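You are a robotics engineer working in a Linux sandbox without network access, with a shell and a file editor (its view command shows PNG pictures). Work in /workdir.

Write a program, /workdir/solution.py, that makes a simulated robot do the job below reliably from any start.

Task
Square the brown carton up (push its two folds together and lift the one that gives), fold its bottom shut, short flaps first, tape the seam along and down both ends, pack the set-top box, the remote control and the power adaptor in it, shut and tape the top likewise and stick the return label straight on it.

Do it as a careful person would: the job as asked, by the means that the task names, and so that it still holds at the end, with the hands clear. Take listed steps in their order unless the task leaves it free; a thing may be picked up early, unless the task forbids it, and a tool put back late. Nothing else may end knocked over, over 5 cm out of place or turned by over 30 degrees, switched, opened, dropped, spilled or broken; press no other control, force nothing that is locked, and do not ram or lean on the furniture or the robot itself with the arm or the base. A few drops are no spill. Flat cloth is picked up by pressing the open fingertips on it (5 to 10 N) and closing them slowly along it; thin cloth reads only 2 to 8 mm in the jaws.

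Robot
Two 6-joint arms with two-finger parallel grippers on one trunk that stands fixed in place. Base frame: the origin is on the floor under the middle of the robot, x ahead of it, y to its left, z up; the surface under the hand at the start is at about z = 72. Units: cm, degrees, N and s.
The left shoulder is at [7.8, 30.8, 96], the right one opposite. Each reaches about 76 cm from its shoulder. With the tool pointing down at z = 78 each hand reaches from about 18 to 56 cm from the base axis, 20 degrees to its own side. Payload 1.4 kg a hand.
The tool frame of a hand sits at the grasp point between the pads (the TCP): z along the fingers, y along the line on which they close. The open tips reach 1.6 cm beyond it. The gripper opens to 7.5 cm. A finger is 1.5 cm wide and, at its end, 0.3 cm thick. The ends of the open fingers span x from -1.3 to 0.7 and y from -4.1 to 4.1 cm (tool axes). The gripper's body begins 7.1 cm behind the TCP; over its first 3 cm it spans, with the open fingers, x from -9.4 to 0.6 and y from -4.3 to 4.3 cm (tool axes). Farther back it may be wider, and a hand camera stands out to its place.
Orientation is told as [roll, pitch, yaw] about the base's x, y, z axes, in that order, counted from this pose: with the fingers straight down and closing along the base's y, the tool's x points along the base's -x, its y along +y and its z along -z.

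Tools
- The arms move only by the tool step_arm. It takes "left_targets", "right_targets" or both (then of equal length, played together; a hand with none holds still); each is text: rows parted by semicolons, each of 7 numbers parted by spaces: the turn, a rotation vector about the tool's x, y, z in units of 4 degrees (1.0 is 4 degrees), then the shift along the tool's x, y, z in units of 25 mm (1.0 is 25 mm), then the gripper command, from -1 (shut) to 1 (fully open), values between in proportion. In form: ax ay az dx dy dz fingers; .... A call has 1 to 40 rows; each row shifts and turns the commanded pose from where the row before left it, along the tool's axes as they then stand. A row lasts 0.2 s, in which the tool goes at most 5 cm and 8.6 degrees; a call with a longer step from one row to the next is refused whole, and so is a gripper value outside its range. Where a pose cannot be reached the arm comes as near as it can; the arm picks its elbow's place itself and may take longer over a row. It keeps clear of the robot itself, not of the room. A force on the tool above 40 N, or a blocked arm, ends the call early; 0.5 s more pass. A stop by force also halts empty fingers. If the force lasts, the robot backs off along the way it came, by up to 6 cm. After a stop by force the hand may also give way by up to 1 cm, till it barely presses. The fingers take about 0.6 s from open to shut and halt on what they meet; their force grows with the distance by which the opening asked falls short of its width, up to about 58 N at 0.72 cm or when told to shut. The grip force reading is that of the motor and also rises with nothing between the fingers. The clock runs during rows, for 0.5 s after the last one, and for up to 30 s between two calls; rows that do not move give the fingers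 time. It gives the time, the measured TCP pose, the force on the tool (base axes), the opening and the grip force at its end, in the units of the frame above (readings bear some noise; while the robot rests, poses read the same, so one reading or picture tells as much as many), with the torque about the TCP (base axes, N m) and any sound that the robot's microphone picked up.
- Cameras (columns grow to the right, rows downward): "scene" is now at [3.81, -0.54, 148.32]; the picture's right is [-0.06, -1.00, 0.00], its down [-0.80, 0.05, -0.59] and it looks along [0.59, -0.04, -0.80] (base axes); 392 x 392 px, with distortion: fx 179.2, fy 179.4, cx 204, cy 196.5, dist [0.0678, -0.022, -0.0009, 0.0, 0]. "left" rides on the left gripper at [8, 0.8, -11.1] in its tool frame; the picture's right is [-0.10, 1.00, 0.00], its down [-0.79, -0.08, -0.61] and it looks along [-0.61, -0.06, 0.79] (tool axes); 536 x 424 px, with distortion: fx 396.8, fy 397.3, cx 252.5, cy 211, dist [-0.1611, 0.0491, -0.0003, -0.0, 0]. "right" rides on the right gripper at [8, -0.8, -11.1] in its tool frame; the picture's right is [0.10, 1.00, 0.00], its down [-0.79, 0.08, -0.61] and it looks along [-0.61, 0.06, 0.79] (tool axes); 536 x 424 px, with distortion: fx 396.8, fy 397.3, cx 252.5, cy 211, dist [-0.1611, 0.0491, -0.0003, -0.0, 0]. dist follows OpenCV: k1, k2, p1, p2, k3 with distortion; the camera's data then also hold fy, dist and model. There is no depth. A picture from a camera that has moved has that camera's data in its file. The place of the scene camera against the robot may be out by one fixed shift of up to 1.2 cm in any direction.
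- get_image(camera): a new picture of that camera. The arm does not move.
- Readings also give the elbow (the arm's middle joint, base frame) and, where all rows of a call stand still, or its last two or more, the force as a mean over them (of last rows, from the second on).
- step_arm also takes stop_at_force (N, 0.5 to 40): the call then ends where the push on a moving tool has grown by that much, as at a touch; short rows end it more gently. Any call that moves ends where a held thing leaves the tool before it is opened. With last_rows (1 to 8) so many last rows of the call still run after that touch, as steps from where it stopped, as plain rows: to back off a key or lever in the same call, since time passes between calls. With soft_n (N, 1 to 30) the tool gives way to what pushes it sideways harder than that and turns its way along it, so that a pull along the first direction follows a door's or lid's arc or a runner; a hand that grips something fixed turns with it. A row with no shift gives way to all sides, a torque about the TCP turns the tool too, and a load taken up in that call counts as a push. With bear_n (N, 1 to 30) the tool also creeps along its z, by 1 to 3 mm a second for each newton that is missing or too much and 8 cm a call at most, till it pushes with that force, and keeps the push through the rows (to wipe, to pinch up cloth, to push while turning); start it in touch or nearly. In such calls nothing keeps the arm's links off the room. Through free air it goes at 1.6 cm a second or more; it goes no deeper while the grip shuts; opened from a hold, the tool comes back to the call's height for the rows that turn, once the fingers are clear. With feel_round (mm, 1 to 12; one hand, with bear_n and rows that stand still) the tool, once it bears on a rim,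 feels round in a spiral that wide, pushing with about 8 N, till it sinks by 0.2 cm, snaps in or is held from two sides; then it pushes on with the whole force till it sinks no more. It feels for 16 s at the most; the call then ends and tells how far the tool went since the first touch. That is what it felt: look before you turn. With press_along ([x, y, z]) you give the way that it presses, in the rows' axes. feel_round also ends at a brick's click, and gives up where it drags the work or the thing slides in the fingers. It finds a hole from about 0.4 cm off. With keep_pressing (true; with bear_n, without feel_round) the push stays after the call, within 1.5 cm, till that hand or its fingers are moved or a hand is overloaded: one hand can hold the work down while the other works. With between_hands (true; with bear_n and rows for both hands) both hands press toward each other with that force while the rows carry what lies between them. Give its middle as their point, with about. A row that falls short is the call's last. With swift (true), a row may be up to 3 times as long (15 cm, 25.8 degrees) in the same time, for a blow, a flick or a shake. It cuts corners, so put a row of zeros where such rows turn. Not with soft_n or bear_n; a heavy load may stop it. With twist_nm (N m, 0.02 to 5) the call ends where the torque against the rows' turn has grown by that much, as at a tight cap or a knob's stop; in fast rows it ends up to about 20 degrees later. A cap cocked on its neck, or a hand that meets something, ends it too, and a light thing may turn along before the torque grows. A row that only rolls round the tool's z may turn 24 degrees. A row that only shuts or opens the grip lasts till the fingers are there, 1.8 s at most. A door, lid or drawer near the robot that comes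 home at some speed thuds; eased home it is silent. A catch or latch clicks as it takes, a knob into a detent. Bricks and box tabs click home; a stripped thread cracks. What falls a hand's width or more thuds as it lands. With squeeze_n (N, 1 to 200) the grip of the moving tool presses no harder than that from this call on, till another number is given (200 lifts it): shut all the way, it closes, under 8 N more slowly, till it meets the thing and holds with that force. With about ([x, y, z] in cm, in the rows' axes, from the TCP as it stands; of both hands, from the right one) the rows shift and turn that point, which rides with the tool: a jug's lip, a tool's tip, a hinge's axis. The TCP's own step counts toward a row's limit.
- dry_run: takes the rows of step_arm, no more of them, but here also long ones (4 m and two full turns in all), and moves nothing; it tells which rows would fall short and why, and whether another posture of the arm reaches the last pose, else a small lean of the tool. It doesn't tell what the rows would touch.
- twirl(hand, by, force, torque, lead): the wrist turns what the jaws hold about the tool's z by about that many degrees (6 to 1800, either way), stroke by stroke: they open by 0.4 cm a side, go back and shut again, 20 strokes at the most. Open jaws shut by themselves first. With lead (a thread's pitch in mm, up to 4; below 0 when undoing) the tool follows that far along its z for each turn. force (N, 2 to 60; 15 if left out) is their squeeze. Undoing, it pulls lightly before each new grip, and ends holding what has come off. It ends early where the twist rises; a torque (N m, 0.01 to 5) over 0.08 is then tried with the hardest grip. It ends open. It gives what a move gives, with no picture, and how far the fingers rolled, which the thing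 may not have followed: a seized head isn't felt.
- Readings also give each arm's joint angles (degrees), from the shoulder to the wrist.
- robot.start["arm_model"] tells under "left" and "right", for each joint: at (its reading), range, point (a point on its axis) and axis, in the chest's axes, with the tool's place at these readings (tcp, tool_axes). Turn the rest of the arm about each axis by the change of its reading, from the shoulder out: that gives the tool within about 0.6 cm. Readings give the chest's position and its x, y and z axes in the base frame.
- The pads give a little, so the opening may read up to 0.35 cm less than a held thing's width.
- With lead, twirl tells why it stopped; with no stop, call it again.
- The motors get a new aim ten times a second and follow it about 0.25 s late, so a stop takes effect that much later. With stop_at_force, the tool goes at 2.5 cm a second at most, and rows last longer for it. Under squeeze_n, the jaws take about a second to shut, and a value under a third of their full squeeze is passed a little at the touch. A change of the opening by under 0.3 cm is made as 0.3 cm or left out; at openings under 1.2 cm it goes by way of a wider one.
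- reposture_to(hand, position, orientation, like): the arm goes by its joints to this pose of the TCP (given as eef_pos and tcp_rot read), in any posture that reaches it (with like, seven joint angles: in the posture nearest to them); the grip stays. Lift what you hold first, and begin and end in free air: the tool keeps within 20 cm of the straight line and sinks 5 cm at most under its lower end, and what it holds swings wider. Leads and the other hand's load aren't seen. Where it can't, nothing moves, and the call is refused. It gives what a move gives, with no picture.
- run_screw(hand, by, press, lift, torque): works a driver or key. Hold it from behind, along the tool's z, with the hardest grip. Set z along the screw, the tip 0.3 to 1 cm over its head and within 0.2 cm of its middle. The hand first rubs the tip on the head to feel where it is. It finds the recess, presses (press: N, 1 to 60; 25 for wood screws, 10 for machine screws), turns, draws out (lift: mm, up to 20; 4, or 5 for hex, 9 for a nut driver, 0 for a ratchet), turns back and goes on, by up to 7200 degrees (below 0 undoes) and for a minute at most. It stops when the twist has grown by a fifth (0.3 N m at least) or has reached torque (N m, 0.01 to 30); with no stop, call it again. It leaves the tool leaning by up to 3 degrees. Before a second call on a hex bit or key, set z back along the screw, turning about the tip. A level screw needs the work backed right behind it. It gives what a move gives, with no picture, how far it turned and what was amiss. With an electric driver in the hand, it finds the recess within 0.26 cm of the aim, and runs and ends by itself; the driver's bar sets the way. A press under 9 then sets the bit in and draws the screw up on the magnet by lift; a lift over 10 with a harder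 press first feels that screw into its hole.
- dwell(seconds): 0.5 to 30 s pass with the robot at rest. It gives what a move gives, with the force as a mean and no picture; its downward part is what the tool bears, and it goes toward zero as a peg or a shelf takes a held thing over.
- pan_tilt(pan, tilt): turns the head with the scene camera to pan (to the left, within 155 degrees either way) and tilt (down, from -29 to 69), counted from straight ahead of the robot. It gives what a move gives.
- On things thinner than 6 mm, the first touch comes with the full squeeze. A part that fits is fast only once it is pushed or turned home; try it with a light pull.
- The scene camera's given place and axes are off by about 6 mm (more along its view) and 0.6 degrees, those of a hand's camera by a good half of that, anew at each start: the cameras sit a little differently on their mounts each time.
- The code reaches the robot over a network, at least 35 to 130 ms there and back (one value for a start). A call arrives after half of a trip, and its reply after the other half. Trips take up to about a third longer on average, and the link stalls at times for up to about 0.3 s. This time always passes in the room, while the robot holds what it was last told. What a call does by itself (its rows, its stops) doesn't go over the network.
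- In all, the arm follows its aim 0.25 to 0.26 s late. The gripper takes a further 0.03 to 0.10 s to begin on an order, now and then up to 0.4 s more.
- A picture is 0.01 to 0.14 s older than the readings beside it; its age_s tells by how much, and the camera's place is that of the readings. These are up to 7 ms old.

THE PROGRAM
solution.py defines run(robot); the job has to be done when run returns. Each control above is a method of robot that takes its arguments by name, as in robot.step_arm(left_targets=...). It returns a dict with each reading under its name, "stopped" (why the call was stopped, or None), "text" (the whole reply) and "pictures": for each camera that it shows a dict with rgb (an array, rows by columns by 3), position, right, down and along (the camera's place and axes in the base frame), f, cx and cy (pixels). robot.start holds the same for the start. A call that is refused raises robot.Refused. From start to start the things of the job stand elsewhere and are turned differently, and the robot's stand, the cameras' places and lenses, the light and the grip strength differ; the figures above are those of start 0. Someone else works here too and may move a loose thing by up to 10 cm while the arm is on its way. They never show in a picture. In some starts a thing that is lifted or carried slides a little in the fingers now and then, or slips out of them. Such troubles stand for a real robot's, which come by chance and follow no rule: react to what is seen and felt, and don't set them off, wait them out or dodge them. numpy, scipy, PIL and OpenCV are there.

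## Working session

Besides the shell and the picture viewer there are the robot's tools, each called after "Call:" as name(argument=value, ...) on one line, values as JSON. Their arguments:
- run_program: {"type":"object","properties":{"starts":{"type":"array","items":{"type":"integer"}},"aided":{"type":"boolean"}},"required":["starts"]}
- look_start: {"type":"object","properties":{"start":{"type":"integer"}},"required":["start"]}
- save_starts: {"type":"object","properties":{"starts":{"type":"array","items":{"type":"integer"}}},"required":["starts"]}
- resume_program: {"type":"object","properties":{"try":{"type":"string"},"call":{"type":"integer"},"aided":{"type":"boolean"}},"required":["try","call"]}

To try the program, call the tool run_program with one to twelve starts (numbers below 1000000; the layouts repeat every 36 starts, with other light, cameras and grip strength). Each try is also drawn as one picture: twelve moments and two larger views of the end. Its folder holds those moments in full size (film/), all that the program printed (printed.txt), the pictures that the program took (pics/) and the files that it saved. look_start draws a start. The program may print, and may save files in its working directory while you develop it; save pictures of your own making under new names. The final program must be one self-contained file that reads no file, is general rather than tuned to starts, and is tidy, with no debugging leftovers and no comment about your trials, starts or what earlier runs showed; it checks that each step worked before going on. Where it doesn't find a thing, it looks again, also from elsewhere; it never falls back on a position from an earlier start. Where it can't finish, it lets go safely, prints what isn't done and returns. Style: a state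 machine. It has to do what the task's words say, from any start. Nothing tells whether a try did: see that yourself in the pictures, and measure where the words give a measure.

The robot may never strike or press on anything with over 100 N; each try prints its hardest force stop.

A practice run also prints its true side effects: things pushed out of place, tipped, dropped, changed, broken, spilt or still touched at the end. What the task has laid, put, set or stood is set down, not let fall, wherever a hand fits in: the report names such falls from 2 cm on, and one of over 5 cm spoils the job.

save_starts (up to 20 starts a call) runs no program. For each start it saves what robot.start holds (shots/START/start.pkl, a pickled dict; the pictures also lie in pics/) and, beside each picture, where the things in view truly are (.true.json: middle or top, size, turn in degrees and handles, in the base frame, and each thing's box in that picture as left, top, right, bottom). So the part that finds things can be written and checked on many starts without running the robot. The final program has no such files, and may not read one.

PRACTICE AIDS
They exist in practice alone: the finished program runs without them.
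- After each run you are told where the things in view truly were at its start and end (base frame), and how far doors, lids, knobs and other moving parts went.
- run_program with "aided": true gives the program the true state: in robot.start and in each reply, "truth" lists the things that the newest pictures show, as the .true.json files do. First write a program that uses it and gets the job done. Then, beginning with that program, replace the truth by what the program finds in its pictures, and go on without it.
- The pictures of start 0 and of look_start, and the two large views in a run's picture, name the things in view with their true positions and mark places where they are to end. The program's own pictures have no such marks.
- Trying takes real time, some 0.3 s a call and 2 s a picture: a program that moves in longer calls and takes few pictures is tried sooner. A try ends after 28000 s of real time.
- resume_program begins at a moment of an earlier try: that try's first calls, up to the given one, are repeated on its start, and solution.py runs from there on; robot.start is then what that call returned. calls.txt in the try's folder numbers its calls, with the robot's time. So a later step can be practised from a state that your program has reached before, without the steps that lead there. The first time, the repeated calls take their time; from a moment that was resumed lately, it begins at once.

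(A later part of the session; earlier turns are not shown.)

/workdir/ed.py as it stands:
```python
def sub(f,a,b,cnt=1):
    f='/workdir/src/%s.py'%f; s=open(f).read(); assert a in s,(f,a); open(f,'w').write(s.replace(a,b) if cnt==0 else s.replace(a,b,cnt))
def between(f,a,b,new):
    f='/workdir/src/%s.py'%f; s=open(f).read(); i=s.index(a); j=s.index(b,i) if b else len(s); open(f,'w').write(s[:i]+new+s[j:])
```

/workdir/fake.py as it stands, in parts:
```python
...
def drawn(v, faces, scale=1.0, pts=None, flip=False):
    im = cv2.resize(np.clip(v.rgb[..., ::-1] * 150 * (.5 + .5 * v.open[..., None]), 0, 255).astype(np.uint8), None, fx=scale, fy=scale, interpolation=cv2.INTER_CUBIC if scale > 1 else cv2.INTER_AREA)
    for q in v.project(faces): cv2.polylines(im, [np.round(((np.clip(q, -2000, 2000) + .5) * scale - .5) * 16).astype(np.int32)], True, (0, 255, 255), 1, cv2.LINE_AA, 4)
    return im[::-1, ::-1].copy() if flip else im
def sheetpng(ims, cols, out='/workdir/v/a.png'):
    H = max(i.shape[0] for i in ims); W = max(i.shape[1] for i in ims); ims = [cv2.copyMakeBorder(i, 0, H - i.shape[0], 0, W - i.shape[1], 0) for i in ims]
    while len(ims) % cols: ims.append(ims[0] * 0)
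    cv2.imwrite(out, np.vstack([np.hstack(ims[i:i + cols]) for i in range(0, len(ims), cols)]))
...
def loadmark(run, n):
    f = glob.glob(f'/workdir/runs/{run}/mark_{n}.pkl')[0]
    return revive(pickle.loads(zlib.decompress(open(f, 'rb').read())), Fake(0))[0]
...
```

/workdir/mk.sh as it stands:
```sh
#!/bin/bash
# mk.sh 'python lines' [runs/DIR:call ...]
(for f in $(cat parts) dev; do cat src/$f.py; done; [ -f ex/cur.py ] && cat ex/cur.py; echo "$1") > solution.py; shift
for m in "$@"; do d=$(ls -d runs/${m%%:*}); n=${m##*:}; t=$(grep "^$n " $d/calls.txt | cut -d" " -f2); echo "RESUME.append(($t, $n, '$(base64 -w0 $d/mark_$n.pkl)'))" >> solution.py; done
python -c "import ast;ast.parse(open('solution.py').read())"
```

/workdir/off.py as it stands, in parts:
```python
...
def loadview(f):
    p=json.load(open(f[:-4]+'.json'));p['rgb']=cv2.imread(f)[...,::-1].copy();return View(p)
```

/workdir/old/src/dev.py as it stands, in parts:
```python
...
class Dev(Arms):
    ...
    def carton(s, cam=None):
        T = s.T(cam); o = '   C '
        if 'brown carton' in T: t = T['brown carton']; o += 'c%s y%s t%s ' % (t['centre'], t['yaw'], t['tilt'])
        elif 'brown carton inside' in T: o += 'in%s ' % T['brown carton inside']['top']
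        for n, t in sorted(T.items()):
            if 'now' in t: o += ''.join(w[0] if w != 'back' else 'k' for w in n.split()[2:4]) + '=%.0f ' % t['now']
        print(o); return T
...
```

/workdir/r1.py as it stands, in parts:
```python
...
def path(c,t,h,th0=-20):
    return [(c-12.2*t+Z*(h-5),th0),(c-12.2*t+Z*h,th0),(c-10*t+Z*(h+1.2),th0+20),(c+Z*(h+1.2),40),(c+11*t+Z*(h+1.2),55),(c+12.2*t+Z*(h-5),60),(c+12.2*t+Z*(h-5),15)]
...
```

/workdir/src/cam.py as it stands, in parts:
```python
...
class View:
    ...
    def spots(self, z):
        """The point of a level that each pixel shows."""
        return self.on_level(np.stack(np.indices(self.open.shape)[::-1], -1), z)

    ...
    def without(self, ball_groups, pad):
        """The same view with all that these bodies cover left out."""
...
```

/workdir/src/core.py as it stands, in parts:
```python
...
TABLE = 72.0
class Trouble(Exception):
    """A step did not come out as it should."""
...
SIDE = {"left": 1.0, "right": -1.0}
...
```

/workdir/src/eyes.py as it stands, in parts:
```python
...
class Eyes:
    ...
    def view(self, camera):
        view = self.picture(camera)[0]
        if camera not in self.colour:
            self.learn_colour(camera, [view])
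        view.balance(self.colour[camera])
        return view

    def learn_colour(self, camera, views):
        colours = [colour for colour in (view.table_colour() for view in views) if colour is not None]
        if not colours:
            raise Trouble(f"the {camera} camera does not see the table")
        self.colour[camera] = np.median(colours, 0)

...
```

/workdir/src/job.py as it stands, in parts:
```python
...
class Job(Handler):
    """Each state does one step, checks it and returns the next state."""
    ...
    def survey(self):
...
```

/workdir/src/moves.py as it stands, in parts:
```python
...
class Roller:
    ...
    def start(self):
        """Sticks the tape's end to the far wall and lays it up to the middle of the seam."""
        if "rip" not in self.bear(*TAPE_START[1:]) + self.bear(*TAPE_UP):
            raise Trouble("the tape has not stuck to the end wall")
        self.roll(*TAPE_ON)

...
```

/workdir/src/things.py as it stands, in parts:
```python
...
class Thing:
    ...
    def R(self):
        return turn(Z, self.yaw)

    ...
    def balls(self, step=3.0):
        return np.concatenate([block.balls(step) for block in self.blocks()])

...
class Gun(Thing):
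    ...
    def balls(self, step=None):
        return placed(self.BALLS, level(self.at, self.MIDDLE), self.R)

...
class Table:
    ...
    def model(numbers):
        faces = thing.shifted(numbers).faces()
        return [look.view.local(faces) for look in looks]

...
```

```bash
cd /workdir && cat src/eyes.py src/cam.py
```

```text
# ---------------------------------------------------------------- the cameras

class Eyes:
    """Takes pictures and places them in the one frame that the cameras and the arms share."""

    FIX_SPREAD = {"scene": (0.5, 0.5, 0.6, 0.4, 0.4, 0.4), "left": (0.2,) * 3 + (0.25,) * 3, "right": (0.2,) * 3 + (0.25,) * 3}
    OFFSET_SPREAD = (1, 1, 1, 3, 2, 2)

    def __init__(self, arms):
        self.arms, self.mount, self.colour = arms, {}, {}
        self.fix = {camera: np.zeros(6) for camera in self.FIX_SPREAD}
        for hand in SIDE:
            view, (p, R) = View(arms.robot.start["pictures"][hand]), arms.reading(hand)
            self.mount[hand] = (R.T @ (view.at - p), R.T @ view.R)

    def told(self, camera, view):
        """What the robot tells of a camera's place: the pose itself, or the arm's joint angles."""
        if camera == "scene":
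            return view.at, view.R
        at, R = self.mount[camera]
        return solve_arm(camera, view.at - view.R @ R.T @ at, view.R @ R.T)[0]

    def place(self, camera, told, fix, offset):
        if camera == "scene":
            return told[0] + fix[:3], told[1] @ from_rotvec(fix[3:])
        (p, R), (at, mounted) = arm_pose(camera, told + offset), self.mount[camera]
        return p + R @ (at + fix[:3]), R @ mounted @ from_rotvec(fix[3:])

    def picture(self, camera):
        """A view in plain colours with the robot's own parts left out, and what was told of its place."""
        arms = self.arms
        view = View(arms.robot.get_image(camera=camera)["pictures"][camera])
        told = self.told(camera, view)
        view.at, view.R = self.place(camera, told, self.fix[camera], arms.offset.get(camera))
        for hand in SIDE:
            aim = arms.now(hand)
            parts, held = arm_parts(hand, aim), placed(arms.load[hand].balls, aim.p, aim.R)
            view = view.without(parts[:3], 0.35) if hand == camera else view.without(parts, 0.9)
            view = view.without([held], 0.6)
        return view, told

    def view(self, camera):
        view = self.picture(camera)[0]
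        if camera not in self.colour:
            self.learn_colour(camera, [view])
        view.balance(self.colour[camera])
        return view

    def learn_colour(self, camera, views):
        colours = [colour for colour in (view.table_colour() for view in views) if colour is not None]
        if not colours:
            raise Trouble(f"the {camera} camera does not see the table")
        self.colour[camera] = np.median(colours, 0)

    def aim_at(self, hand, target, eye, roll=0.0):
        """The pose of a hand whose camera looks from eye, with the target clear of the fingers."""
        along = unit(target - eye)
        right = unit(np.cross(Z, target - shoulder(hand)))
        right = unit(right - (right @ along) * along)
        camera = turn(along, roll) @ np.column_stack([right, np.cross(along, right), along]) @ turn(X, -9)
        R = camera @ self.mount[hand][1].T
        return Aim(eye - R @ self.mount[hand][0], R, WIDEST)

    def lookouts(self, hand, target, blocks, count, distances=(27, 40), slopes=(35, 85)):
        """Free poses from which a hand sees the target, as unlike each other as can be."""
        rng, found, other = np.random.default_rng(0), [], self.arms.balls(OTHER[hand])
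        for _ in range(4000):
            way, slope = heading(bearing(shoulder(hand) - target) + rng.uniform(-80, 80)), heading(rng.uniform(*slopes))
            aim = self.aim_at(hand, target, target + rng.uniform(*distances) * (slope[0] * way + slope[1] * Z), rng.uniform(-70, 70))
            if margin(hand, aim) > 8 and room(hand, aim, blocks, other=other) > 1.5:
                found.append(aim)
            if len(found) == 8 * count:
                break
        if len(found) < count:
            raise Trouble(f"the {hand} hand finds no place to look from")
        found.sort(key=lambda aim: norm(aim.p - target))
        angles, picked = np.array([solve_arm(hand, aim.p, aim.R)[0] for aim in found]), [0]
        while len(picked) < count:
            picked.append(int(cdist(angles, angles[picked]).min(1).argmax()))
        return [found[k] for k in sorted(picked, key=lambda k: angles[k, 5])]

    def calibrate(self, flat, blocks):
        """Lets both hands look at the flat carton from many sides; finds the joints' offsets and the cameras' errors.

        Returns the carton as it lies in the shared frame, or None if the pictures do not agree."""
        arms, shots = self.arms, [("scene", *self.picture("scene"))]
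        for hand in SIDE:
            for aim in self.lookouts(hand, level(flat.at, flat.height), blocks, 8):
                arms.travel({hand: aim}, blocks)
                shots.append((hand, *self.picture(hand)))
            arms.travel({hand: rest_aim(hand)}, blocks)
            self.learn_colour(hand, [view for camera, view, _ in shots if camera == hand])
        shots.append(("scene", *self.picture("scene")))
        for camera, view, _ in shots:
            view.balance(self.colour[camera])
        looks = [flat.look(view) for _, view, _ in shots]
        if fitted(flat, looks[:1]).way_from(fitted(flat, looks[-1:], (4, 3, 2, 1, 0.6))) > 0.6:
            return None

        def unpack(numbers):
            parts = np.split(numbers[3:], 5)
            return dict(zip(self.FIX_SPREAD, parts)), dict(zip(SIDE, parts[3:]))

        def model(numbers):
            (fix, offset), faces = unpack(numbers), flat.shifted(numbers).faces()
            places = [self.place(camera, told, fix[camera], offset.get(camera)) for camera, _, told in shots]
            return [(faces - at) @ R for at, R in places]

        spread = np.concatenate([(2, 2, 3), *self.FIX_SPREAD.values(), self.OFFSET_SPREAD, self.OFFSET_SPREAD])
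        numbers, agreeing = fit_edges(looks, model, spread, (6, 5, 4, 3, 2, 1.2, 0.8, 0.6, 0.6), 0.12)
        if min(sum(n >= 12 for n, shot in zip(agreeing, shots) if shot[0] == hand) for hand in SIDE) < 6:
            return None
        self.fix, arms.offset = unpack(numbers)
        for hand in SIDE:
            arms.resync(hand)
        return flat.shifted(numbers)


# ---------------------------------------------------------------- pictures

def ramp(value, low, high):
    return np.clip((value - low) / (high - low), 0, 1)


class View:
    """A picture freed of distortion, with its camera. The columns of R are its right, its down and the line of sight."""

    def __init__(self, picture):
        self.at = np.asarray(picture["position"], float)
        u, _, vt = np.linalg.svd(np.column_stack([picture["right"], picture["down"], picture["along"]]))
        self.R = u @ vt
        self.focal, self.middle = vec(picture["f"], picture.get("fy", picture["f"])), vec(picture["cx"], picture["cy"])
        K = np.r_[np.c_[np.diag(self.focal), self.middle], [Z]]
        rgb = np.asarray(picture["rgb"], np.float32)
        maps = cv2.initUndistortRectifyMap(K, vec(*picture.get("dist", np.zeros(5))), None, K, rgb.shape[1::-1], cv2.CV_32FC1)
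        self.rgb = np.maximum(cv2.remap(rgb, *maps, cv2.INTER_CUBIC), 0)
        self.open = cv2.remap(np.ones(rgb.shape[:2], np.float32), *maps, cv2.INTER_LINEAR) > 0.99

    def local(self, points):
        return (points - self.at) @ self.R

    def pixels(self, local):
        return local[..., :2] / np.maximum(local[..., 2:], 0.5) * self.focal + self.middle

    def project(self, points):
        return self.pixels(self.local(points))

    def takes_in(self, points):
        """Whether all the points lie within the picture."""
        pixels = self.project(points)
        return bool(((pixels > 0) & (pixels < self.open.shape[::-1])).all())

    def rays(self, pixels):
        """Lines of sight in the camera's own axes."""
        return np.concatenate([(pixels - self.middle) / self.focal, np.ones_like(pixels[..., :1])], -1)

    def on_level(self, pixels, z):
        rays = self.rays(np.asarray(pixels, float)) @ self.R.T
        return self.at + rays * (z - self.at[2]) / np.minimum(rays[..., 2:], -1e-3)

    def spots(self, z):
        """The point of a level that each pixel shows."""
        return self.on_level(np.stack(np.indices(self.open.shape)[::-1], -1), z)

    def shape(self, pixel_groups):
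        """Mask of the convex hulls of groups of pixels."""
        mask = np.zeros(self.open.shape, np.uint8)
        for pixels in pixel_groups:
            corners = np.round(16 * np.clip(pixels.reshape(-1, 2), -2000, 2500)).astype(np.int32)
            cv2.fillConvexPoly(mask, cv2.convexHull(corners), 1, shift=4)
        return mask > 0

    def without(self, ball_groups, pad):
        """The same view with all that these bodies cover left out."""
        ring, groups = np.array([heading(a)[:2] for a in range(0, 360, 45)]), []
        for balls in ball_groups:
            local = self.local(balls[:, :3])
            ahead = local[:, 2] > 1.5
            if ahead.any():
                radius = (balls[ahead, 3] + pad) * self.focal[0] / local[ahead, 2]
                groups.append(self.pixels(local[ahead])[:, None] + radius[:, None, None] * ring)
        rest = copy.copy(self)
        rest.open = self.open & ~self.shape(groups)
        return rest

    def table_colour(self):
        """The colour of the lit table top: the greenest that is common where the table must be."""
        spot, rgb = self.spots(TABLE), cv2.GaussianBlur(self.rgb, (0, 0), 1) + 1
        colours = rgb[self.open & (rgb[..., 1] > 50) & (np.abs(spot[..., :2] - (56, -22)) < (20, 34)).all(-1)]
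        if len(colours) < 300:
            return None
        redness = np.log(colours[:, 0] / colours[:, 1])
        steps = np.arange(-0.5, 0.5, 0.01)
        counts = np.array([(np.abs(redness - step) < 0.025).sum() for step in steps])
        first = int(np.argmax(counts > 0.2 * counts.max()))
        colours = colours[np.abs(redness - steps[first + counts[first:first + 8].argmax()]) < 0.03]
        return np.median(colours[colours[:, 1] >= np.median(colours[:, 1])], 0)

    def balance(self, table_colour):
        """Works out the colour measures, in which the lit table is a neutral 1."""
        self.rgb = self.rgb / table_colour.astype(np.float32)
        r, g, b = np.moveaxis(cv2.GaussianBlur(self.rgb, (0, 0), 0.5), -1, 0)
        self.light, self.warm = (r + g + b) / 3, r - b
        self.warmth, self.redness = (r - b) / (r + b + 0.12), (r - g) / (r + g + 0.12)
        self.pinkness = (r + b - 2 * g) / (2 * g + 0.12)


def sample(image, pixels):
    pixels = pixels.astype(np.float32)
    return cv2.remap(image.astype(np.float32), pixels[..., 0], pixels[..., 1], cv2.INTER_LINEAR)


class Look:
    """How a kind of thing shows in a view: how like it each pixel is, and a measure that steps at its edge."""

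    def __init__(self, view, likeness, contrast):
        self.view, self.likeness, self.contrast = view, likeness.astype(np.float32), contrast
        self.votes = np.where(view.open, 2 * self.likeness - 1, 0).astype(np.float32)

    def cover(self, faces):
        return self.view.shape(self.view.project(faces))

    def score(self, faces):
        """The votes within an outline, weighted by the size of a pixel on the table."""
        return float(self.votes[self.cover(faces)].sum() * ((self.view.at[2] - TABLE) / self.view.focal[0]) ** 2)

    def agreement(self, faces):
        """Which share of an outline is in sight, and how well it is filled by the thing and only just."""
        inside = self.cover(faces)
        width = 2 * max(2, round(0.08 * math.sqrt(inside.sum()))) + 1
        ring = (cv2.dilate(inside.astype(np.uint8), np.ones((width, width))) > 0) & ~inside & self.view.open
        seen = inside & self.view.open
        filled = self.likeness[seen].sum() / (seen.sum() + self.likeness[ring].sum() + 1)
        return seen.sum() / (inside.sum() + 1), float(filled)

    def edges(self, faces, reach, shares):
        """For points on the outline of faces (camera axes): which are usable, their normals and the edge's pixels."""
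        view = self.view
        points = edge_points(faces, shares)
        pixels = view.pixels(points)
        along = view.pixels(points + 0.01 * (np.roll(faces, -1, 1) - faces)[:, :, None]) - pixels
        normals = along[..., ::-1] * (1, -1) / (np.linalg.norm(along, axis=-1, keepdims=True) + 1e-9)
        inward = view.pixels(points + 0.01 * (faces.mean(1)[:, None, None] - points)) - pixels
        normals *= -np.sign((normals * inward).sum(-1, keepdims=True))
        pixels, normals = pixels.reshape(-1, 2), normals.reshape(-1, 2)
        usable = ~pierces(view.rays(pixels + 0.3 * normals), faces) & (points[..., 2].ravel() > 3)
        offsets = np.arange(-reach - 3, reach + 3.1, 0.5)
        lines = pixels[:, None] + offsets[:, None] * normals[:, None]
        like, contrast, seen = (sample(image, lines) for image in (self.likeness, self.contrast, view.open))
        window = lambda image, a, b: sum(image[:, 6 + k:len(offsets) - 6 + k] for k in range(a, b + 1)) / (b - a + 1)
        step = np.maximum(window(contrast, -3, -1) - window(contrast, 1, 3), 0)
        gate = ramp(window(like, -6, -2) - window(like, 2, 6), 0.15, 0.6) * (window(seen, -6, 6) > 0.99)
        strength = step * gate / (1 + (offsets[6:-6] / reach) ** 2)
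        peak = strength.argmax(1)
        near = np.abs(np.arange(strength.shape[1]) - peak[:, None]) <= 3
        found = (near * step ** 3 * offsets[6:-6]).sum(1) / ((near * step ** 3).sum(1) + 1e-12)
        usable &= (gate[np.arange(len(peak)), peak] > 0.5) & (strength.max(1) > 0.01) & (seen[:, len(offsets) // 2] > 0.99)
        return usable, normals[usable], (pixels + found[:, None] * normals)[usable]


def edge_points(faces, shares):
    return faces[:, :, None] + shares[:, None] * (np.roll(faces, -1, 1) - faces)[:, :, None]


def pierces(rays, faces):
    """Whether rays from the origin go through any of the parallelograms."""
    frames = np.stack([faces[:, 0], faces[:, 1] - faces[:, 0], faces[:, 3] - faces[:, 0]], -1)
    k = np.einsum("fij,nj->nfi", np.linalg.pinv(frames), rays)
    return ((k[..., 1:] > 0) & (k[..., 1:] < k[..., :1])).all(-1).any(1)


def fit_edges(looks, model, spread, reaches, noise):
    """Fits numbers, each about 0 with its spread, so that the outlines of model(numbers) lie on the looks' edges.

    The model gives faces in each camera's axes. Reach and noise are in cm at the thing. Edge points of a look that
    face the same way share their weight. Returns the numbers and, for each look, how many edge points agree."""
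    spread, shares = np.asarray(spread, float), np.linspace(0.06, 0.94, 9)
    x = np.zeros(len(spread))
    for reach in reaches:
        faces = model(x * spread)
        scales = [look.view.focal[0] / max(8, np.median(f[..., 2])) for look, f in zip(looks, faces)]
        edges = [look.edges(f, max(2, round(reach * scale)), shares) for look, f, scale in zip(looks, faces, scales)]

        def misses(x):
            return [((look.view.pixels(edge_points(f, shares).reshape(-1, 3)[usable]) - target) * normals).sum(1) / scale
                    for look, f, scale, (usable, normals, target) in zip(looks, model(x * spread), scales, edges)]

        miss = np.concatenate(misses(x))
        slope = np.array([np.concatenate(misses(x + 1e-3 * e)) - miss for e in np.eye(len(x))]).T / 1e-3
        alike = np.concatenate([np.exp(-cdist(normals, normals, "sqeuclidean") / 0.1).sum(1) for _, normals, _ in edges])
        share = 2 / np.maximum(alike, 5) / noise ** 2
        step = np.zeros(len(x))
        for width in (2 * reach, reach / 2, reach / 4, reach / 5):
            weight = share / (1 + ((miss + slope @ step) / max(width, 2 * noise)) ** 2) ** 2
            normal = slope.T @ (weight[:, None] * slope) + np.eye(len(x))
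            step = -np.linalg.solve(normal, slope.T @ (weight * miss) + x)
        x = x + step
    return x * spread, [int((np.abs(m) < 0.35).sum()) for m in misses(x)]


PLAN_CORNER, PLAN_STEP, PLAN_SHAPE = vec(100, 45, 0), 0.4, (220, 320)


def plan_spots(z):
    """The places that the pixels of a plan of the table stand for."""
    rows, cols = np.indices(PLAN_SHAPE)
    return level(PLAN_CORNER, z) - PLAN_STEP * (rows[..., None] * X + cols[..., None] * Y)


def plan(view, image, z):
    return sample(image, view.project(plan_spots(z)))


def search_plan(look, outlines, z, allowed):
    """Where on the table an outline fits best. The outlines are faces about a middle: {yaw: (middle, faces)}."""
    view, best = look.view, (-np.inf, None, None)
    votes = plan(view, look.votes, z)
    for yaw, (middle, faces) in outlines.items():
        spots = np.clip((level(middle, z) - view.on_level(view.project(faces), z))[..., 1::-1], -45, 45) / PLAN_STEP
        half = int(np.abs(spots).max()) + 5
        inside = np.zeros((2 * half + 1,) * 2, np.uint8)
        for face in spots:
            cv2.fillConvexPoly(inside, np.round(16 * (face + half)).astype(np.int32), 1, shift=4)
        pattern = 1.5 * inside - 0.5 * cv2.dilate(inside, np.ones((7, 7)))
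        score = np.where(allowed, cv2.filter2D(votes, -1, pattern, borderType=cv2.BORDER_CONSTANT), -np.inf)
        row, col = np.unravel_index(score.argmax(), score.shape)
        if score[row, col] > best[0]:
            best = (score[row, col], PLAN_CORNER - PLAN_STEP * vec(row, col, 0), float(yaw))
    return best[1:]
```

```bash
cd /workdir && ls runs/141_start10/pics | head -30 | tr '\n' ' '; cat off.py; cat > t_cal10.py <<'E'
from fake import *
import sys
run = sys.argv[1]; s = int(run.split('start')[1])
class F2(Fake):
    def __init__(s_, folder):
        import os
        if not os.path.exists(f'/workdir/shots/{s}/start.pkl'): raise SystemExit('no shots')
        super().__init__(s, folder)
job = Job(F2(f'runs/{run}'))
_fe = fit_edges
import builtins
g = Job.survey.__globals__
def fe(looks, model, spread, reaches, noise):
    r = _fe(looks, model, spread, reaches, noise)
    if len(looks) > 5:
        print('agree', r[1]); print(np.round(r[0],2))
        ims=[]
        for look, f in zip(looks, model(r[0])):
            v=look.view; ims.append(drawn(v, f @ v.R.T + v.at, 0.7))
        sheetpng(ims, 5)
    return r
g['fit_edges'] = fe
try: job.survey(); print('ok')
except Trouble as t: print(t)
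E
./mk.sh "" >/dev/null; python t_cal10.py 141_start10
```

```text
000_left.json 000_left.png 000_right.json 000_right.png 000_scene.json 000_scene.png 003_scene.json 003_scene.png 004_scene.json 004_scene.png 006_left.json 006_left.png 009_left.json 009_left.png 012_left.json 012_left.png 014_left.json 014_left.png 017_left.json 017_left.png 019_left.json 019_left.png 022_left.json 022_left.png 024_left.json 024_left.png 028_right.json 028_right.png 031_right.json 031_right.png import pickle,json,glob,sys,os
for _f in open('/workdir/parts').read().split()+['dev']: exec(compile(open(f'/workdir/src/{_f}.py').read(),f'src/{_f}.py','exec'))
def truth(s):
    T={}
    for c in('scene','left','right'):
        for t in json.load(open(f'/workdir/shots/{s}/pics/000_{c}.true.json'))['things']: T[t['name']]=t
    return T
def loadview(f):
    p=json.load(open(f[:-4]+'.json'));p['rgb']=cv2.imread(f)[...,::-1].copy();return View(p)
agree [71, 4, 4, 7, 6, 8, 2, 8, 7, 20, 25, 26, 33, 19, 32, 27, 32, 70]
[-0.36  0.04  0.05 -0.72  0.15  1.15 -0.14  0.11 -0.2  -0.11  0.03  0.06  0.01  0.06  0.04  0.29  0.05 -0.27 -0.07  0.12  0.03 -0.79  0.18  1.31  2.13  0.11 -0.64 -0.26 -0.11  0.56  1.27 -0.23 -1.5 ]
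the cameras do not agree
```

View /workdir/v/a.png

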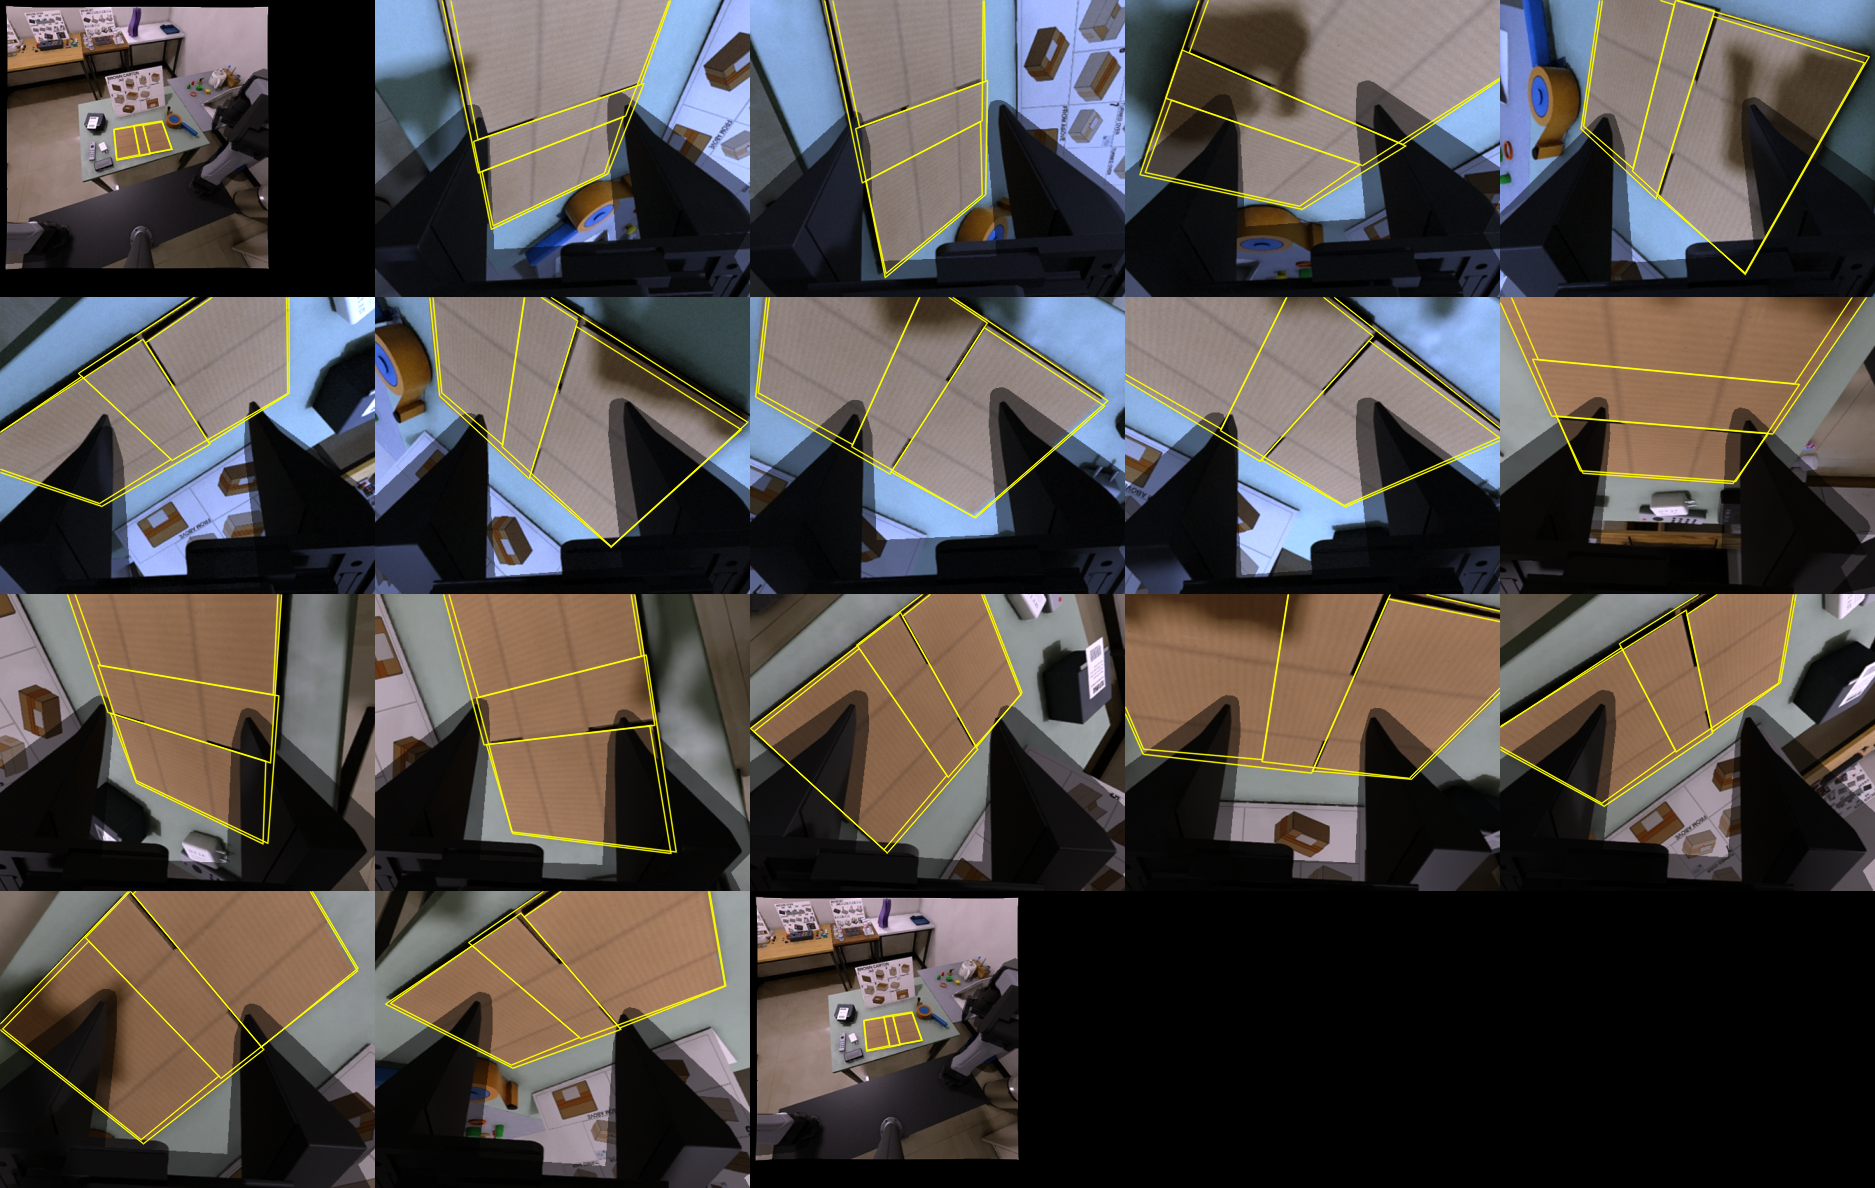

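```bash
cd /workdir && cat src/things.py
```

```text
# ---------------------------------------------------------------- the things of the job

def sheet(x0, x1, half_width, z0, z1):
    return [(x0, -half_width, z0), (x1, -half_width, z1), (x1, half_width, z1), (x0, half_width, z0)]


def neutral(view, brightness=1.0):
    """Grey, black and white, as against the green table and the brown card. Shadows are tinted, so allow for that."""
    shade = 1 - ramp(view.light / brightness, 0.15, 0.55)
    pinkness, warmth = view.pinkness + 0.06 * shade, view.warmth - 0.14 * shade
    return ramp(pinkness, 0.03, 0.075) * ramp(-warmth, -0.11, -0.06) * ramp(view.warmth, -0.22, -0.15)


def white_look(view, point):
    """Printed white near a point, lit or in shadow: neutral and about as bright as the brightest thing close by."""
    def square(size):
        return np.ones((2 * round(0.5 * size * view.focal[0] / norm(point - view.at)) + 1,) * 2)

    light = cv2.morphologyEx(view.light, cv2.MORPH_CLOSE, square(0.8))
    likeness = neutral(view, 1.7) * ramp(light / (cv2.dilate(light, square(2.5)) + 0.01), 0.6, 0.8) * ramp(light, 0.55, 0.8)
    return Look(view, likeness, np.log(light + 0.1) + 3 * view.pinkness)


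class Thing:
    """A thing on the table: where it stands, its outline and bulk in its own frame, and how it looks."""

    name, yaws, spread = "", range(0, 180, 6), (2.0, 2.0, 8.0)
    height, floor, footing, shows = TABLE, TABLE, 6.0, True

    def __init__(self, at=(50, -15, 0), yaw=0.0):
        self.at, self.yaw, self.known = level(at), yaw, False

    @property
    def R(self):
        return turn(Z, self.yaw)

    def but(self, **changes):
        other = copy.copy(self)
        vars(other).update(changes)
        return other

    def shifted(self, numbers):
        """A copy, changed by the numbers of a fit."""
        return self.but(at=self.at + level(numbers), yaw=self.yaw + numbers[2])

    def outline(self):
        return np.concatenate([block.faces() for block in self.bulk()])

    def faces(self):
        return self.at + self.outline() @ self.R.T

    def blocks(self):
        return [block.placed(self.at, self.R) for block in self.bulk()]

    def balls(self, step=3.0):
        return np.concatenate([block.balls(step) for block in self.blocks()])

    def towards(self, other, share):
        return self.but(at=self.at + share * (other.at - self.at), yaw=self.yaw + share * (other.yaw - self.yaw))

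    def way_from(self, other):
        """How far its corners lie from those of another placing."""
        return float(np.linalg.norm(self.faces() - other.faces(), axis=-1).max())


class Card(Thing):
    name = "carton"

    def look(self, view):
        return Look(view, ramp(view.warmth, 0.12, 0.19) * ramp(view.redness, 0.075, 0.115), view.warm)


class FlatCarton(Card):
    """Its x runs from the fold that stays down to the fold that gives."""

    yaws, height, footing = range(-170, 10, 3), 73.3, 12.0

    def outline(self):
        return np.array([sheet(-18.5, -3.5, 11.9, 72.75, 73.27), sheet(-3.5, 18.5, 12.4, 73.3, 73.3),
                         sheet(-18.5, 3.5, 12.4, 72.35, 72.35), sheet(3.5, 18.5, 11.9, 72.35, 72.85)])

    def bulk(self):
        return [Block.between((-18.5, -12.4, TABLE), (18.5, 12.4, 73.3))]


class Carton(Card):
    """The squared carton. Its x runs along the seams; each tumble takes it a quarter turn away from the robot.

    The flaps of the end that is up, or comes up next, are told in the order -x, +x, near, far: 0 is open, 90 shut."""

    LENGTH, WIDTH, DEPTH, SHORT_FLAP, LONG_FLAP = 22.6, 15.8, 9.6, 7.1, 7.6
    MIDDLES = (79.8, 84.45, 79.8, 77.15)
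    OUTWARD = (-X, X, Y, -Y)

    def __init__(self, at, yaw):
        super().__init__(at, yaw)
        self.tumbles, self.skew, self.flaps, self.spread = 0, 0.0, np.zeros(4), (2.0, 2.0, 6.0, 12.0)

    yaws = property(lambda self: self.yaw + np.arange(-40, 41, 5.0))
    height = property(lambda self: self.MIDDLES[self.tumbles])
    footing = property(lambda self: (7.0, 10.0, 14.0, 9.5)[self.tumbles])
    centre = property(lambda self: level(self.at, self.height))
    rim = property(lambda self: self.centre + self.DEPTH / 2 * Z)
    taped = property(lambda self: self.tumbles > 1 or self.flaps.min() == 90)
    along = property(lambda self: heading(self.yaw))
    away = property(lambda self: heading(self.yaw - 90))

    def shifted(self, numbers):
        other = super().shifted(numbers)
        if len(numbers) > 3 and self.tumbles < 2 and not self.flaps.any():
            other.skew = self.skew + numbers[3]
        return other

    def tumbled(self):
        return self.but(tumbles=self.tumbles + 1, skew=0.0 if self.taped else self.skew, flaps=np.zeros(4))

    def outline(self):
        half, faces = vec(self.LENGTH, self.WIDTH, self.DEPTH) / 2, []
        for k, out in enumerate(self.OUTWARD):
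            edge, side = half * out, half * np.cross(Z, out)
            faces.append([edge - side - half * Z, edge + side - half * Z, edge + side + half * Z, edge - side + half * Z])
            for up, angle in ((Z, self.flaps[k]), (-Z, 0 if self.tumbles < 2 else 90)):
                cos, sin, _ = heading(angle)
                hinge, flap = edge + half * up + 0.2 * sin * up, (self.SHORT_FLAP if k < 2 else self.LONG_FLAP) * (cos * up - sin * out)
                faces.append([hinge - side, hinge + side, hinge + side + flap, hinge - side + flap])
        (cos, sin, _), lying = heading(self.skew), 1 - self.tumbles % 2
        faces = np.array(faces) @ np.array([X, (-sin, cos, 0), Z]) @ turn(X, -90 * lying).T
        return faces + (self.height - lying * half[1] * (1 - cos)) * Z

    def bulk(self):
        corners = self.outline().reshape(-1, 3)
        return [Block.between(corners.min(0), corners.max(0))]

    def top_pixels(self, view):
        """Rows of pixels along the carton's top: three in its middle and two to each side."""
        block = self.blocks()[0]
        return view.project(block.centre + np.array([[(x, y, block.size[2] / 2) for x in range(-8, 9, 2)]
                                                     for y in (-1, 0, 1, -5, -4, 4, 5)]) @ block.R.T)

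    def taped_share(self, view):
        warmth = sample(view.warmth, self.top_pixels(view))
        return np.mean(np.median(warmth[:3], 0) - np.median(warmth[3:]) > 0.17)

    def top_in(self, view):
        """What a view shows on top of the carton: an "open" mouth, a "taped" seam or "plain" card."""
        if np.percentile(sample(view.light, self.top_pixels(view)), 20) < 0.25:
            return "open"
        return "taped" if self.taped_share(view) > 0.5 else "plain"

    def roofed_in(self, view):
        """Whether both long flaps lean in over the gap between the short ones."""
        spots = [[self.rim + along * self.along + side * 3.6 * self.away + 3.1 * Z for along in (1, 2, 3)] for side in (-1, 1)]
        pixels = view.project(np.array(spots))
        return np.median(sample(self.look(view).likeness * (view.light > 0.3), pixels), 1).min() > 0.5

    def covers(self, point):
        return (np.abs(self.R.T @ (point - self.at))[:2] < (self.LENGTH / 2, self.WIDTH / 2)).all()

    def body(self):
        """The upright carton without its flaps."""
        return Block(self.centre, (self.LENGTH, self.WIDTH, self.DEPTH), self.R)

    def hinge(self, k):
        """The middle of a flap's hinge, the way out over its wall, and the flap's length."""
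        out = self.R @ self.OUTWARD[k]
        return self.rim + out * ((self.LENGTH if k < 2 else self.WIDTH) / 2 - 0.2), out, self.SHORT_FLAP if k < 2 else self.LONG_FLAP


class Item(Thing):
    """One of the things to pack: a box, known by its top face.

    Its berth in the carton is told by how far along it may lie, how far across and up, by its turn, and by the lean of
    the hand that puts it there. The short flaps are bent far down, so only a low thing may lie off the middle."""

    size, jut, weight, middle, footing = vec(0, 0, 0), 0.0, 1.0, Z, 4.0

    @property
    def height(self):
        return self.floor + self.size[2]

    def outline(self):
        length, width = self.size[:2] / 2
        return np.array([sheet(-length, length, width, self.height, self.height)])

    def bulk(self):
        return [Block((self.floor + self.size[2] / 2) * Z, self.size + 2 * self.jut * X)]

    def look(self, view):
        return Look(view, neutral(view), view.pinkness)

    @property
    def width(self):
        return self.size[1]

    def holds(self, most_lean=55):
        """The TCP's places and the tool's frames, in the thing's own frame, at which it can be pinched."""
        for side, lean, flip in itertools.product((0, 8, -8), (0, 12, -12, 25, -25, 40, -40, 55, -55), (1, -1)):
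            R = axes(leaning(X, lean, Y, side), flip * X)
            depth = min(2.0, self.size[2] - 0.45 - abs(R[2, 0]) - 3 * abs(R[2, 1]))
            if depth > 0.8 and abs(lean) <= most_lean:
                yield (self.size[2] - depth) * Z + (0.8 * R[0, 2]) * X - R @ TIP, R


class SetTopBox(Item):
    name, size, weight, berth = "set-top box", vec(11, 5.6, 2.8), 1.5, ((0,), -2.6, 0, 0, 0)

    def look(self, view):
        return Look(view, neutral(view) * ramp(-view.light, -1.05, -0.8), view.pinkness - 0.2 * view.light)


class Remote(Item):
    name, size, weight, berth = "remote control", vec(13.5, 3.8, 2), 0.8, ((0, 1, -1, 1.8, -1.8), 3.9, 0, 0, 9)


class Adaptor(Item):
    """Its prongs jut out of one end. It goes crosswise on top of the set-top box."""

    name, size, jut, weight, berth = "power adaptor", vec(6.2, 4.2, 3), 1.7, 0.8, ((0, 0.6, -0.6), -2.3, 2.8, 90, 0)

    def look(self, view):
        return Look(view, neutral(view, 1.7) * ramp(view.light, 0.3, 0.4), np.log(view.light + 0.1) + 6 * view.pinkness)


class Gun(Thing):
    """The tape gun on its side; its x runs from the handle to the roller."""

    name, yaws, height, spread = "tape gun", range(-90, 90, 4), 75.5, (2.0, 2.0, 5.0)
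    BALLS = np.array([*[(a, -1.7, 0, 1.8) for a in range(-14, -1, 2)], (9, -2.5, 0, 3.2), (13.5, -4.5, 0, 2.7),
                      *[(*(vec(4.1, 1.1, z) + 4.2 * heading(a)), 1.1) for a in range(0, 360, 30) for z in (-1.8, 1.8)],
                      *[(x, y, -2.3, 0.6) for x in range(0, 15, 2) for y in (-1.8 - 0.3 * x, 0.5 - 0.3 * x, 2.5 - 0.3 * x)]])
    MIDDLE, ROLLER, HANDLE = 74.9, vec(14.15, -5.1, 0), vec(-5, -1.7, -0.3)
    TAPING = axes(leaning(-X, 15), X)
    width, weight, middle = 2.2, 5.0, vec(1.5, 0.1, 2.9)

    def holds(self):
        """The hold for taping, then those for carrying."""
        for R in (self.TAPING, *(axes(leaning(-X, lean), -X) for lean in (20, 30, 38))):
            yield self.HANDLE + (self.MIDDLE - TABLE) * Z, R

    def balls(self, step=None):
        return placed(self.BALLS, level(self.at, self.MIDDLE), self.R)

    def outline(self):
        hub = [np.array(sheet(-3.4, 3.4, 1.4, 77.4, 77.4)) @ turn(Z, a).T + (4.1, 1.1, 0) for a in range(0, 180, 45)]
        return np.r_[Block((-7.8, -1.85, self.MIDDLE), (12.8, 2.1, 2.6)).faces(), hub]

    def bulk(self):
        return [Block((-8.3, -1.7, self.MIDDLE), (14, 2.6, 3)), Block((4.1, 1.1, self.MIDDLE), (10.4, 10.4, 5.8)),
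                Block((11.5, -3.2, self.MIDDLE), (8, 6.5, 5.8))]

    def look(self, view):
        return Look(view, ramp(-view.warmth, 0.15, 0.3), -view.warm)


class Label(Thing):
    """Its x runs from the end that is pinched, and may be raised, to the other one."""

    name, spread, raised, pressed = "label", (2.0, 2.0, 8.0), 0.0, False
    yaws = property(lambda self: self.yaw + np.arange(-30, 31, 5.0))
    PINCH = -3.3 * X

    def outline(self):
        return np.array([sheet(-5 + 0.2 * self.raised, -1.7, 3, self.height + self.raised, self.height),
                         sheet(-1.7, 5, 3, self.height, self.height)])

    def point(self, spot):
        return level(self.at, self.height) + self.R @ spot

    def look(self, view):
        return white_look(view, level(self.at, self.height))


class Feeder(Label):
    """The feeder is known by the label that lies on it."""

    name, yaws, height, spread = "label feeder", range(-90, 90, 4), 79.5, (2.0, 2.0, 5.0)

    def outline(self):
        return np.array([sheet(-5, 5, 3, self.height, self.height)])

    def bulk(self):
        return [Block.between((-2.9, -6, TABLE), (9.2, 6, self.height))]


class Table:
    """The edges of the table and the leaflet that leans at its back."""

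    def __init__(self, view):
        spots = plan_spots(TABLE)
        green = view.open & (np.abs(view.pinkness) < 0.05) & (np.abs(view.warmth) < 0.05) & (view.light > 0.55)
        top = spots[patches(plan(view, green, TABLE), 100)]
        self.front, self.right = np.percentile(top[:, :2], 0.1, axis=0)
        self.back, self.left = np.percentile(top[:, :2], 99.9, axis=0)
        paper = plan(view, neutral(view) * (view.light > 0.6) * view.open, TABLE)
        paper = spots[patches(paper * (self.inside(spots) > 0.5) * (spots[..., 0] > self.front + 38), 150)]
        foot = paper[paper[:, 0] < paper[:, 0].min() + 8]
        board = Block.between((0, foot[:, 1].min() - 1, 0), (24, foot[:, 1].max() + 1, 32))
        self.leaflet = board.placed(vec(foot[:, 0].min() - 0.5, 0, TABLE), turn(Y, 28))

    def inside(self, points):
        """How far points lie within the edges."""
        x, y = points[..., 0], points[..., 1]
        return np.min([x - self.front, self.back - x, self.left - y, y - self.right], 0)


def patches(image, area):
    """The patches of a plan that cover at least so many square centimetres."""
    mask = cv2.morphologyEx((image > 0.5).astype(np.uint8), cv2.MORPH_OPEN, np.ones((4, 4)))
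    _, labels, stats, _ = cv2.connectedComponentsWithStats(mask)
    found = (labels > 0) & (stats[labels, cv2.CC_STAT_AREA] * PLAN_STEP ** 2 >= area)
    if not found.any():
        raise Trouble("the table is not in sight")
    return found


def fitted(thing, looks, reaches=(2.5, 1.5, 1.0, 0.7, 0.5)):
    """The thing, set onto its edges in the looks."""
    def model(numbers):
        faces = thing.shifted(numbers).faces()
        return [look.view.local(faces) for look in looks]

    return thing.shifted(fit_edges(looks, model, thing.spread, reaches, 0.15)[0])


def searched(thing, look, allowed):
    """The thing at the place on the table where it fits a look best."""
    for _ in range(2):
        turned = {yaw: (thing.at, thing.shifted((0, 0, yaw - thing.yaw)).faces()) for yaw in thing.yaws}
        at, yaw = search_plan(look, turned, thing.height, allowed)
        thing = thing.shifted((*(at - thing.at)[:2], yaw - thing.yaw))
    return thing
```

```bash
cd /workdir && cat > /tmp/e.py <<'E'
from ed import *
between('cam','    def table_colour','    def balance','''    def table_pixels(self):
        """The lit colours where the table must be."""
        spot, rgb = self.spots(TABLE), cv2.GaussianBlur(self.rgb, (0, 0), 1) + 1
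        return rgb[self.open & (rgb[..., 1] > 50) & (np.abs(spot[..., :2] - (56, -22)) < (20, 34)).all(-1)]

''')
between('eyes','    def learn_colour','    def aim_at','''    def learn_colour(self, camera, views):
        """The colour of the lit table top is the greenest that is common there."""
        colours = np.concatenate([view.table_pixels() for view in views])
        if len(colours) < 300:
            raise Trouble(f"the {camera} camera does not see the table")
        redness = np.log(colours[:, 0] / colours[:, 1])
        steps = np.arange(-0.5, 0.5, 0.01)
        counts = np.array([(np.abs(redness - step) < 0.025).sum() for step in steps])
        first = int(np.argmax(counts > 0.2 * counts.max()))
        colours = colours[np.abs(redness - steps[first + counts[first:first + 8].argmax()]) < 0.03]
        self.colour[camera] = np.median(colours[colours[:, 1] >= np.median(colours[:, 1])], 0)

''')
sub('eyes','[view for camera, view, _ in shots if camera == hand])','[view.without([flat.balls()], 1.0) for camera, view, _ in shots if camera == hand])')
E
python - < /tmp/e.py; cat > t_col.py <<'E'
from fake import *
import sys, re
seen=set()
for run in sorted(glob.glob('runs/*_start*'), reverse=True):
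    s=int(run.split('start')[1])
    fs=sorted(glob.glob(run+'/pics/*.png'))
    marks=sorted(int(re.findall(r'mark_(\d+)',f)[0]) for f in glob.glob(run+'/mark_*.pkl'))
    if s in seen or len(marks)<2 or marks[0]!=0 or not 30<marks[1]<60: continue
    try: job=loadmark(run[5:],marks[1])
    except Exception as e: continue
    seen.add(s); out=[]
    for h in SIDE:
        vs=[loadview(f).without([job.carton.balls()],1.0) for f in fs if h in f][1:9]
        old=job.eyes.colour.get(h, np.ones(3)); job.eyes.learn_colour(h,vs); new=job.eyes.colour[h]
        out.append('%s %s'%(new.round(0), (new/old).round(2)))
    print(run[5:], *out)
E
python t_col.py; python t_cal10.py 141_start10
```

```text
141_start9 [125. 140. 115.] [1.02 1.02 1.02] [132. 144. 120.] [1.02 1.02 1.02]
141_start8 [143. 148. 120.] [1.01 1.01 1.01] [142. 149. 122.] [1.02 1.02 1.02]
141_start7 [137. 141. 109.] [1.01 1.01 1.02] [144. 142. 112.] [1. 1. 1.]
141_start5 [155. 165. 138.] [1.1  1.1  1.11] [142. 147. 120.] [1.02 1.02 1.02]
141_start2 [152. 158. 123.] [1.02 1.01 1.01] [171. 179. 139.] [1. 1. 1.]
141_start10 [138. 149. 123.] [0.99 1.25 1.61] [139. 151. 125.] [0.99 1.03 1.03]
125_start6 [132. 141. 117.] [0.98 0.98 0.98] [149. 157. 125.] [1.01 1.09 1.1 ]
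125_start4 [128. 144. 118.] [0.99 0.99 0.99] [182. 186. 148.] [1.02 1.03 1.04]
125_start1 [136. 148. 121.] [0.97 1.01 1.02] [139. 148. 121.] [1.   1.02 1.02]
122_start3 [139. 149. 116.] [1. 1. 1.] [132. 144. 114.] [1.05 1.1  1.11]
122_start0 [147. 158. 134.] [1.01 1.01 1.01] [143. 160. 138.] [1.01 1.01 1.01]
043_start14 [144. 148. 116.] [1.03 1.03 1.03] [141. 151. 120.] [1.01 1.01 1.01]
agree [67, 21, 31, 25, 29, 29, 27, 29, 23, 20, 24, 26, 33, 19, 33, 27, 32, 67]
[-0.45  0.25  0.88 -0.78  0.26  1.19 -0.17  0.06 -0.6  -0.15  0.04 -0.01 -0.13  0.04  0.01  0.26  0.03 -0.31 -0.07  0.1   0.02 -0.86  0.45  0.66  2.97  0.18 -0.28  0.11 -0.02  0.5   1.29 -0.2  -1.88]
okTraceback (most recent call last):
  File "/workdir/t_col.py", line 7, in <module>
    marks=sorted(int(re.findall(r'mark_(\d+)',f)[0]) for f in glob.glob(run+'/mark_*.pkl'))
  File "/workdir/t_col.py", line 7, in <genexpr>
    marks=sorted(int(re.findall(r'mark_(\d+)',f)[0]) for f in glob.glob(run+'/mark_*.pkl'))
                     ~~~~~~~~~~~~~~~~~~~~~~~~~~~^^^
IndexError: list index out of range
```

```bash
cd /workdir && cp ex/tumble_trace.py ex/cur.py && ./mk.sh "SLOW=('tumble',); STOP_AT=[('tumble',2)]" 141_start7:125
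```

```text
(no output)
```

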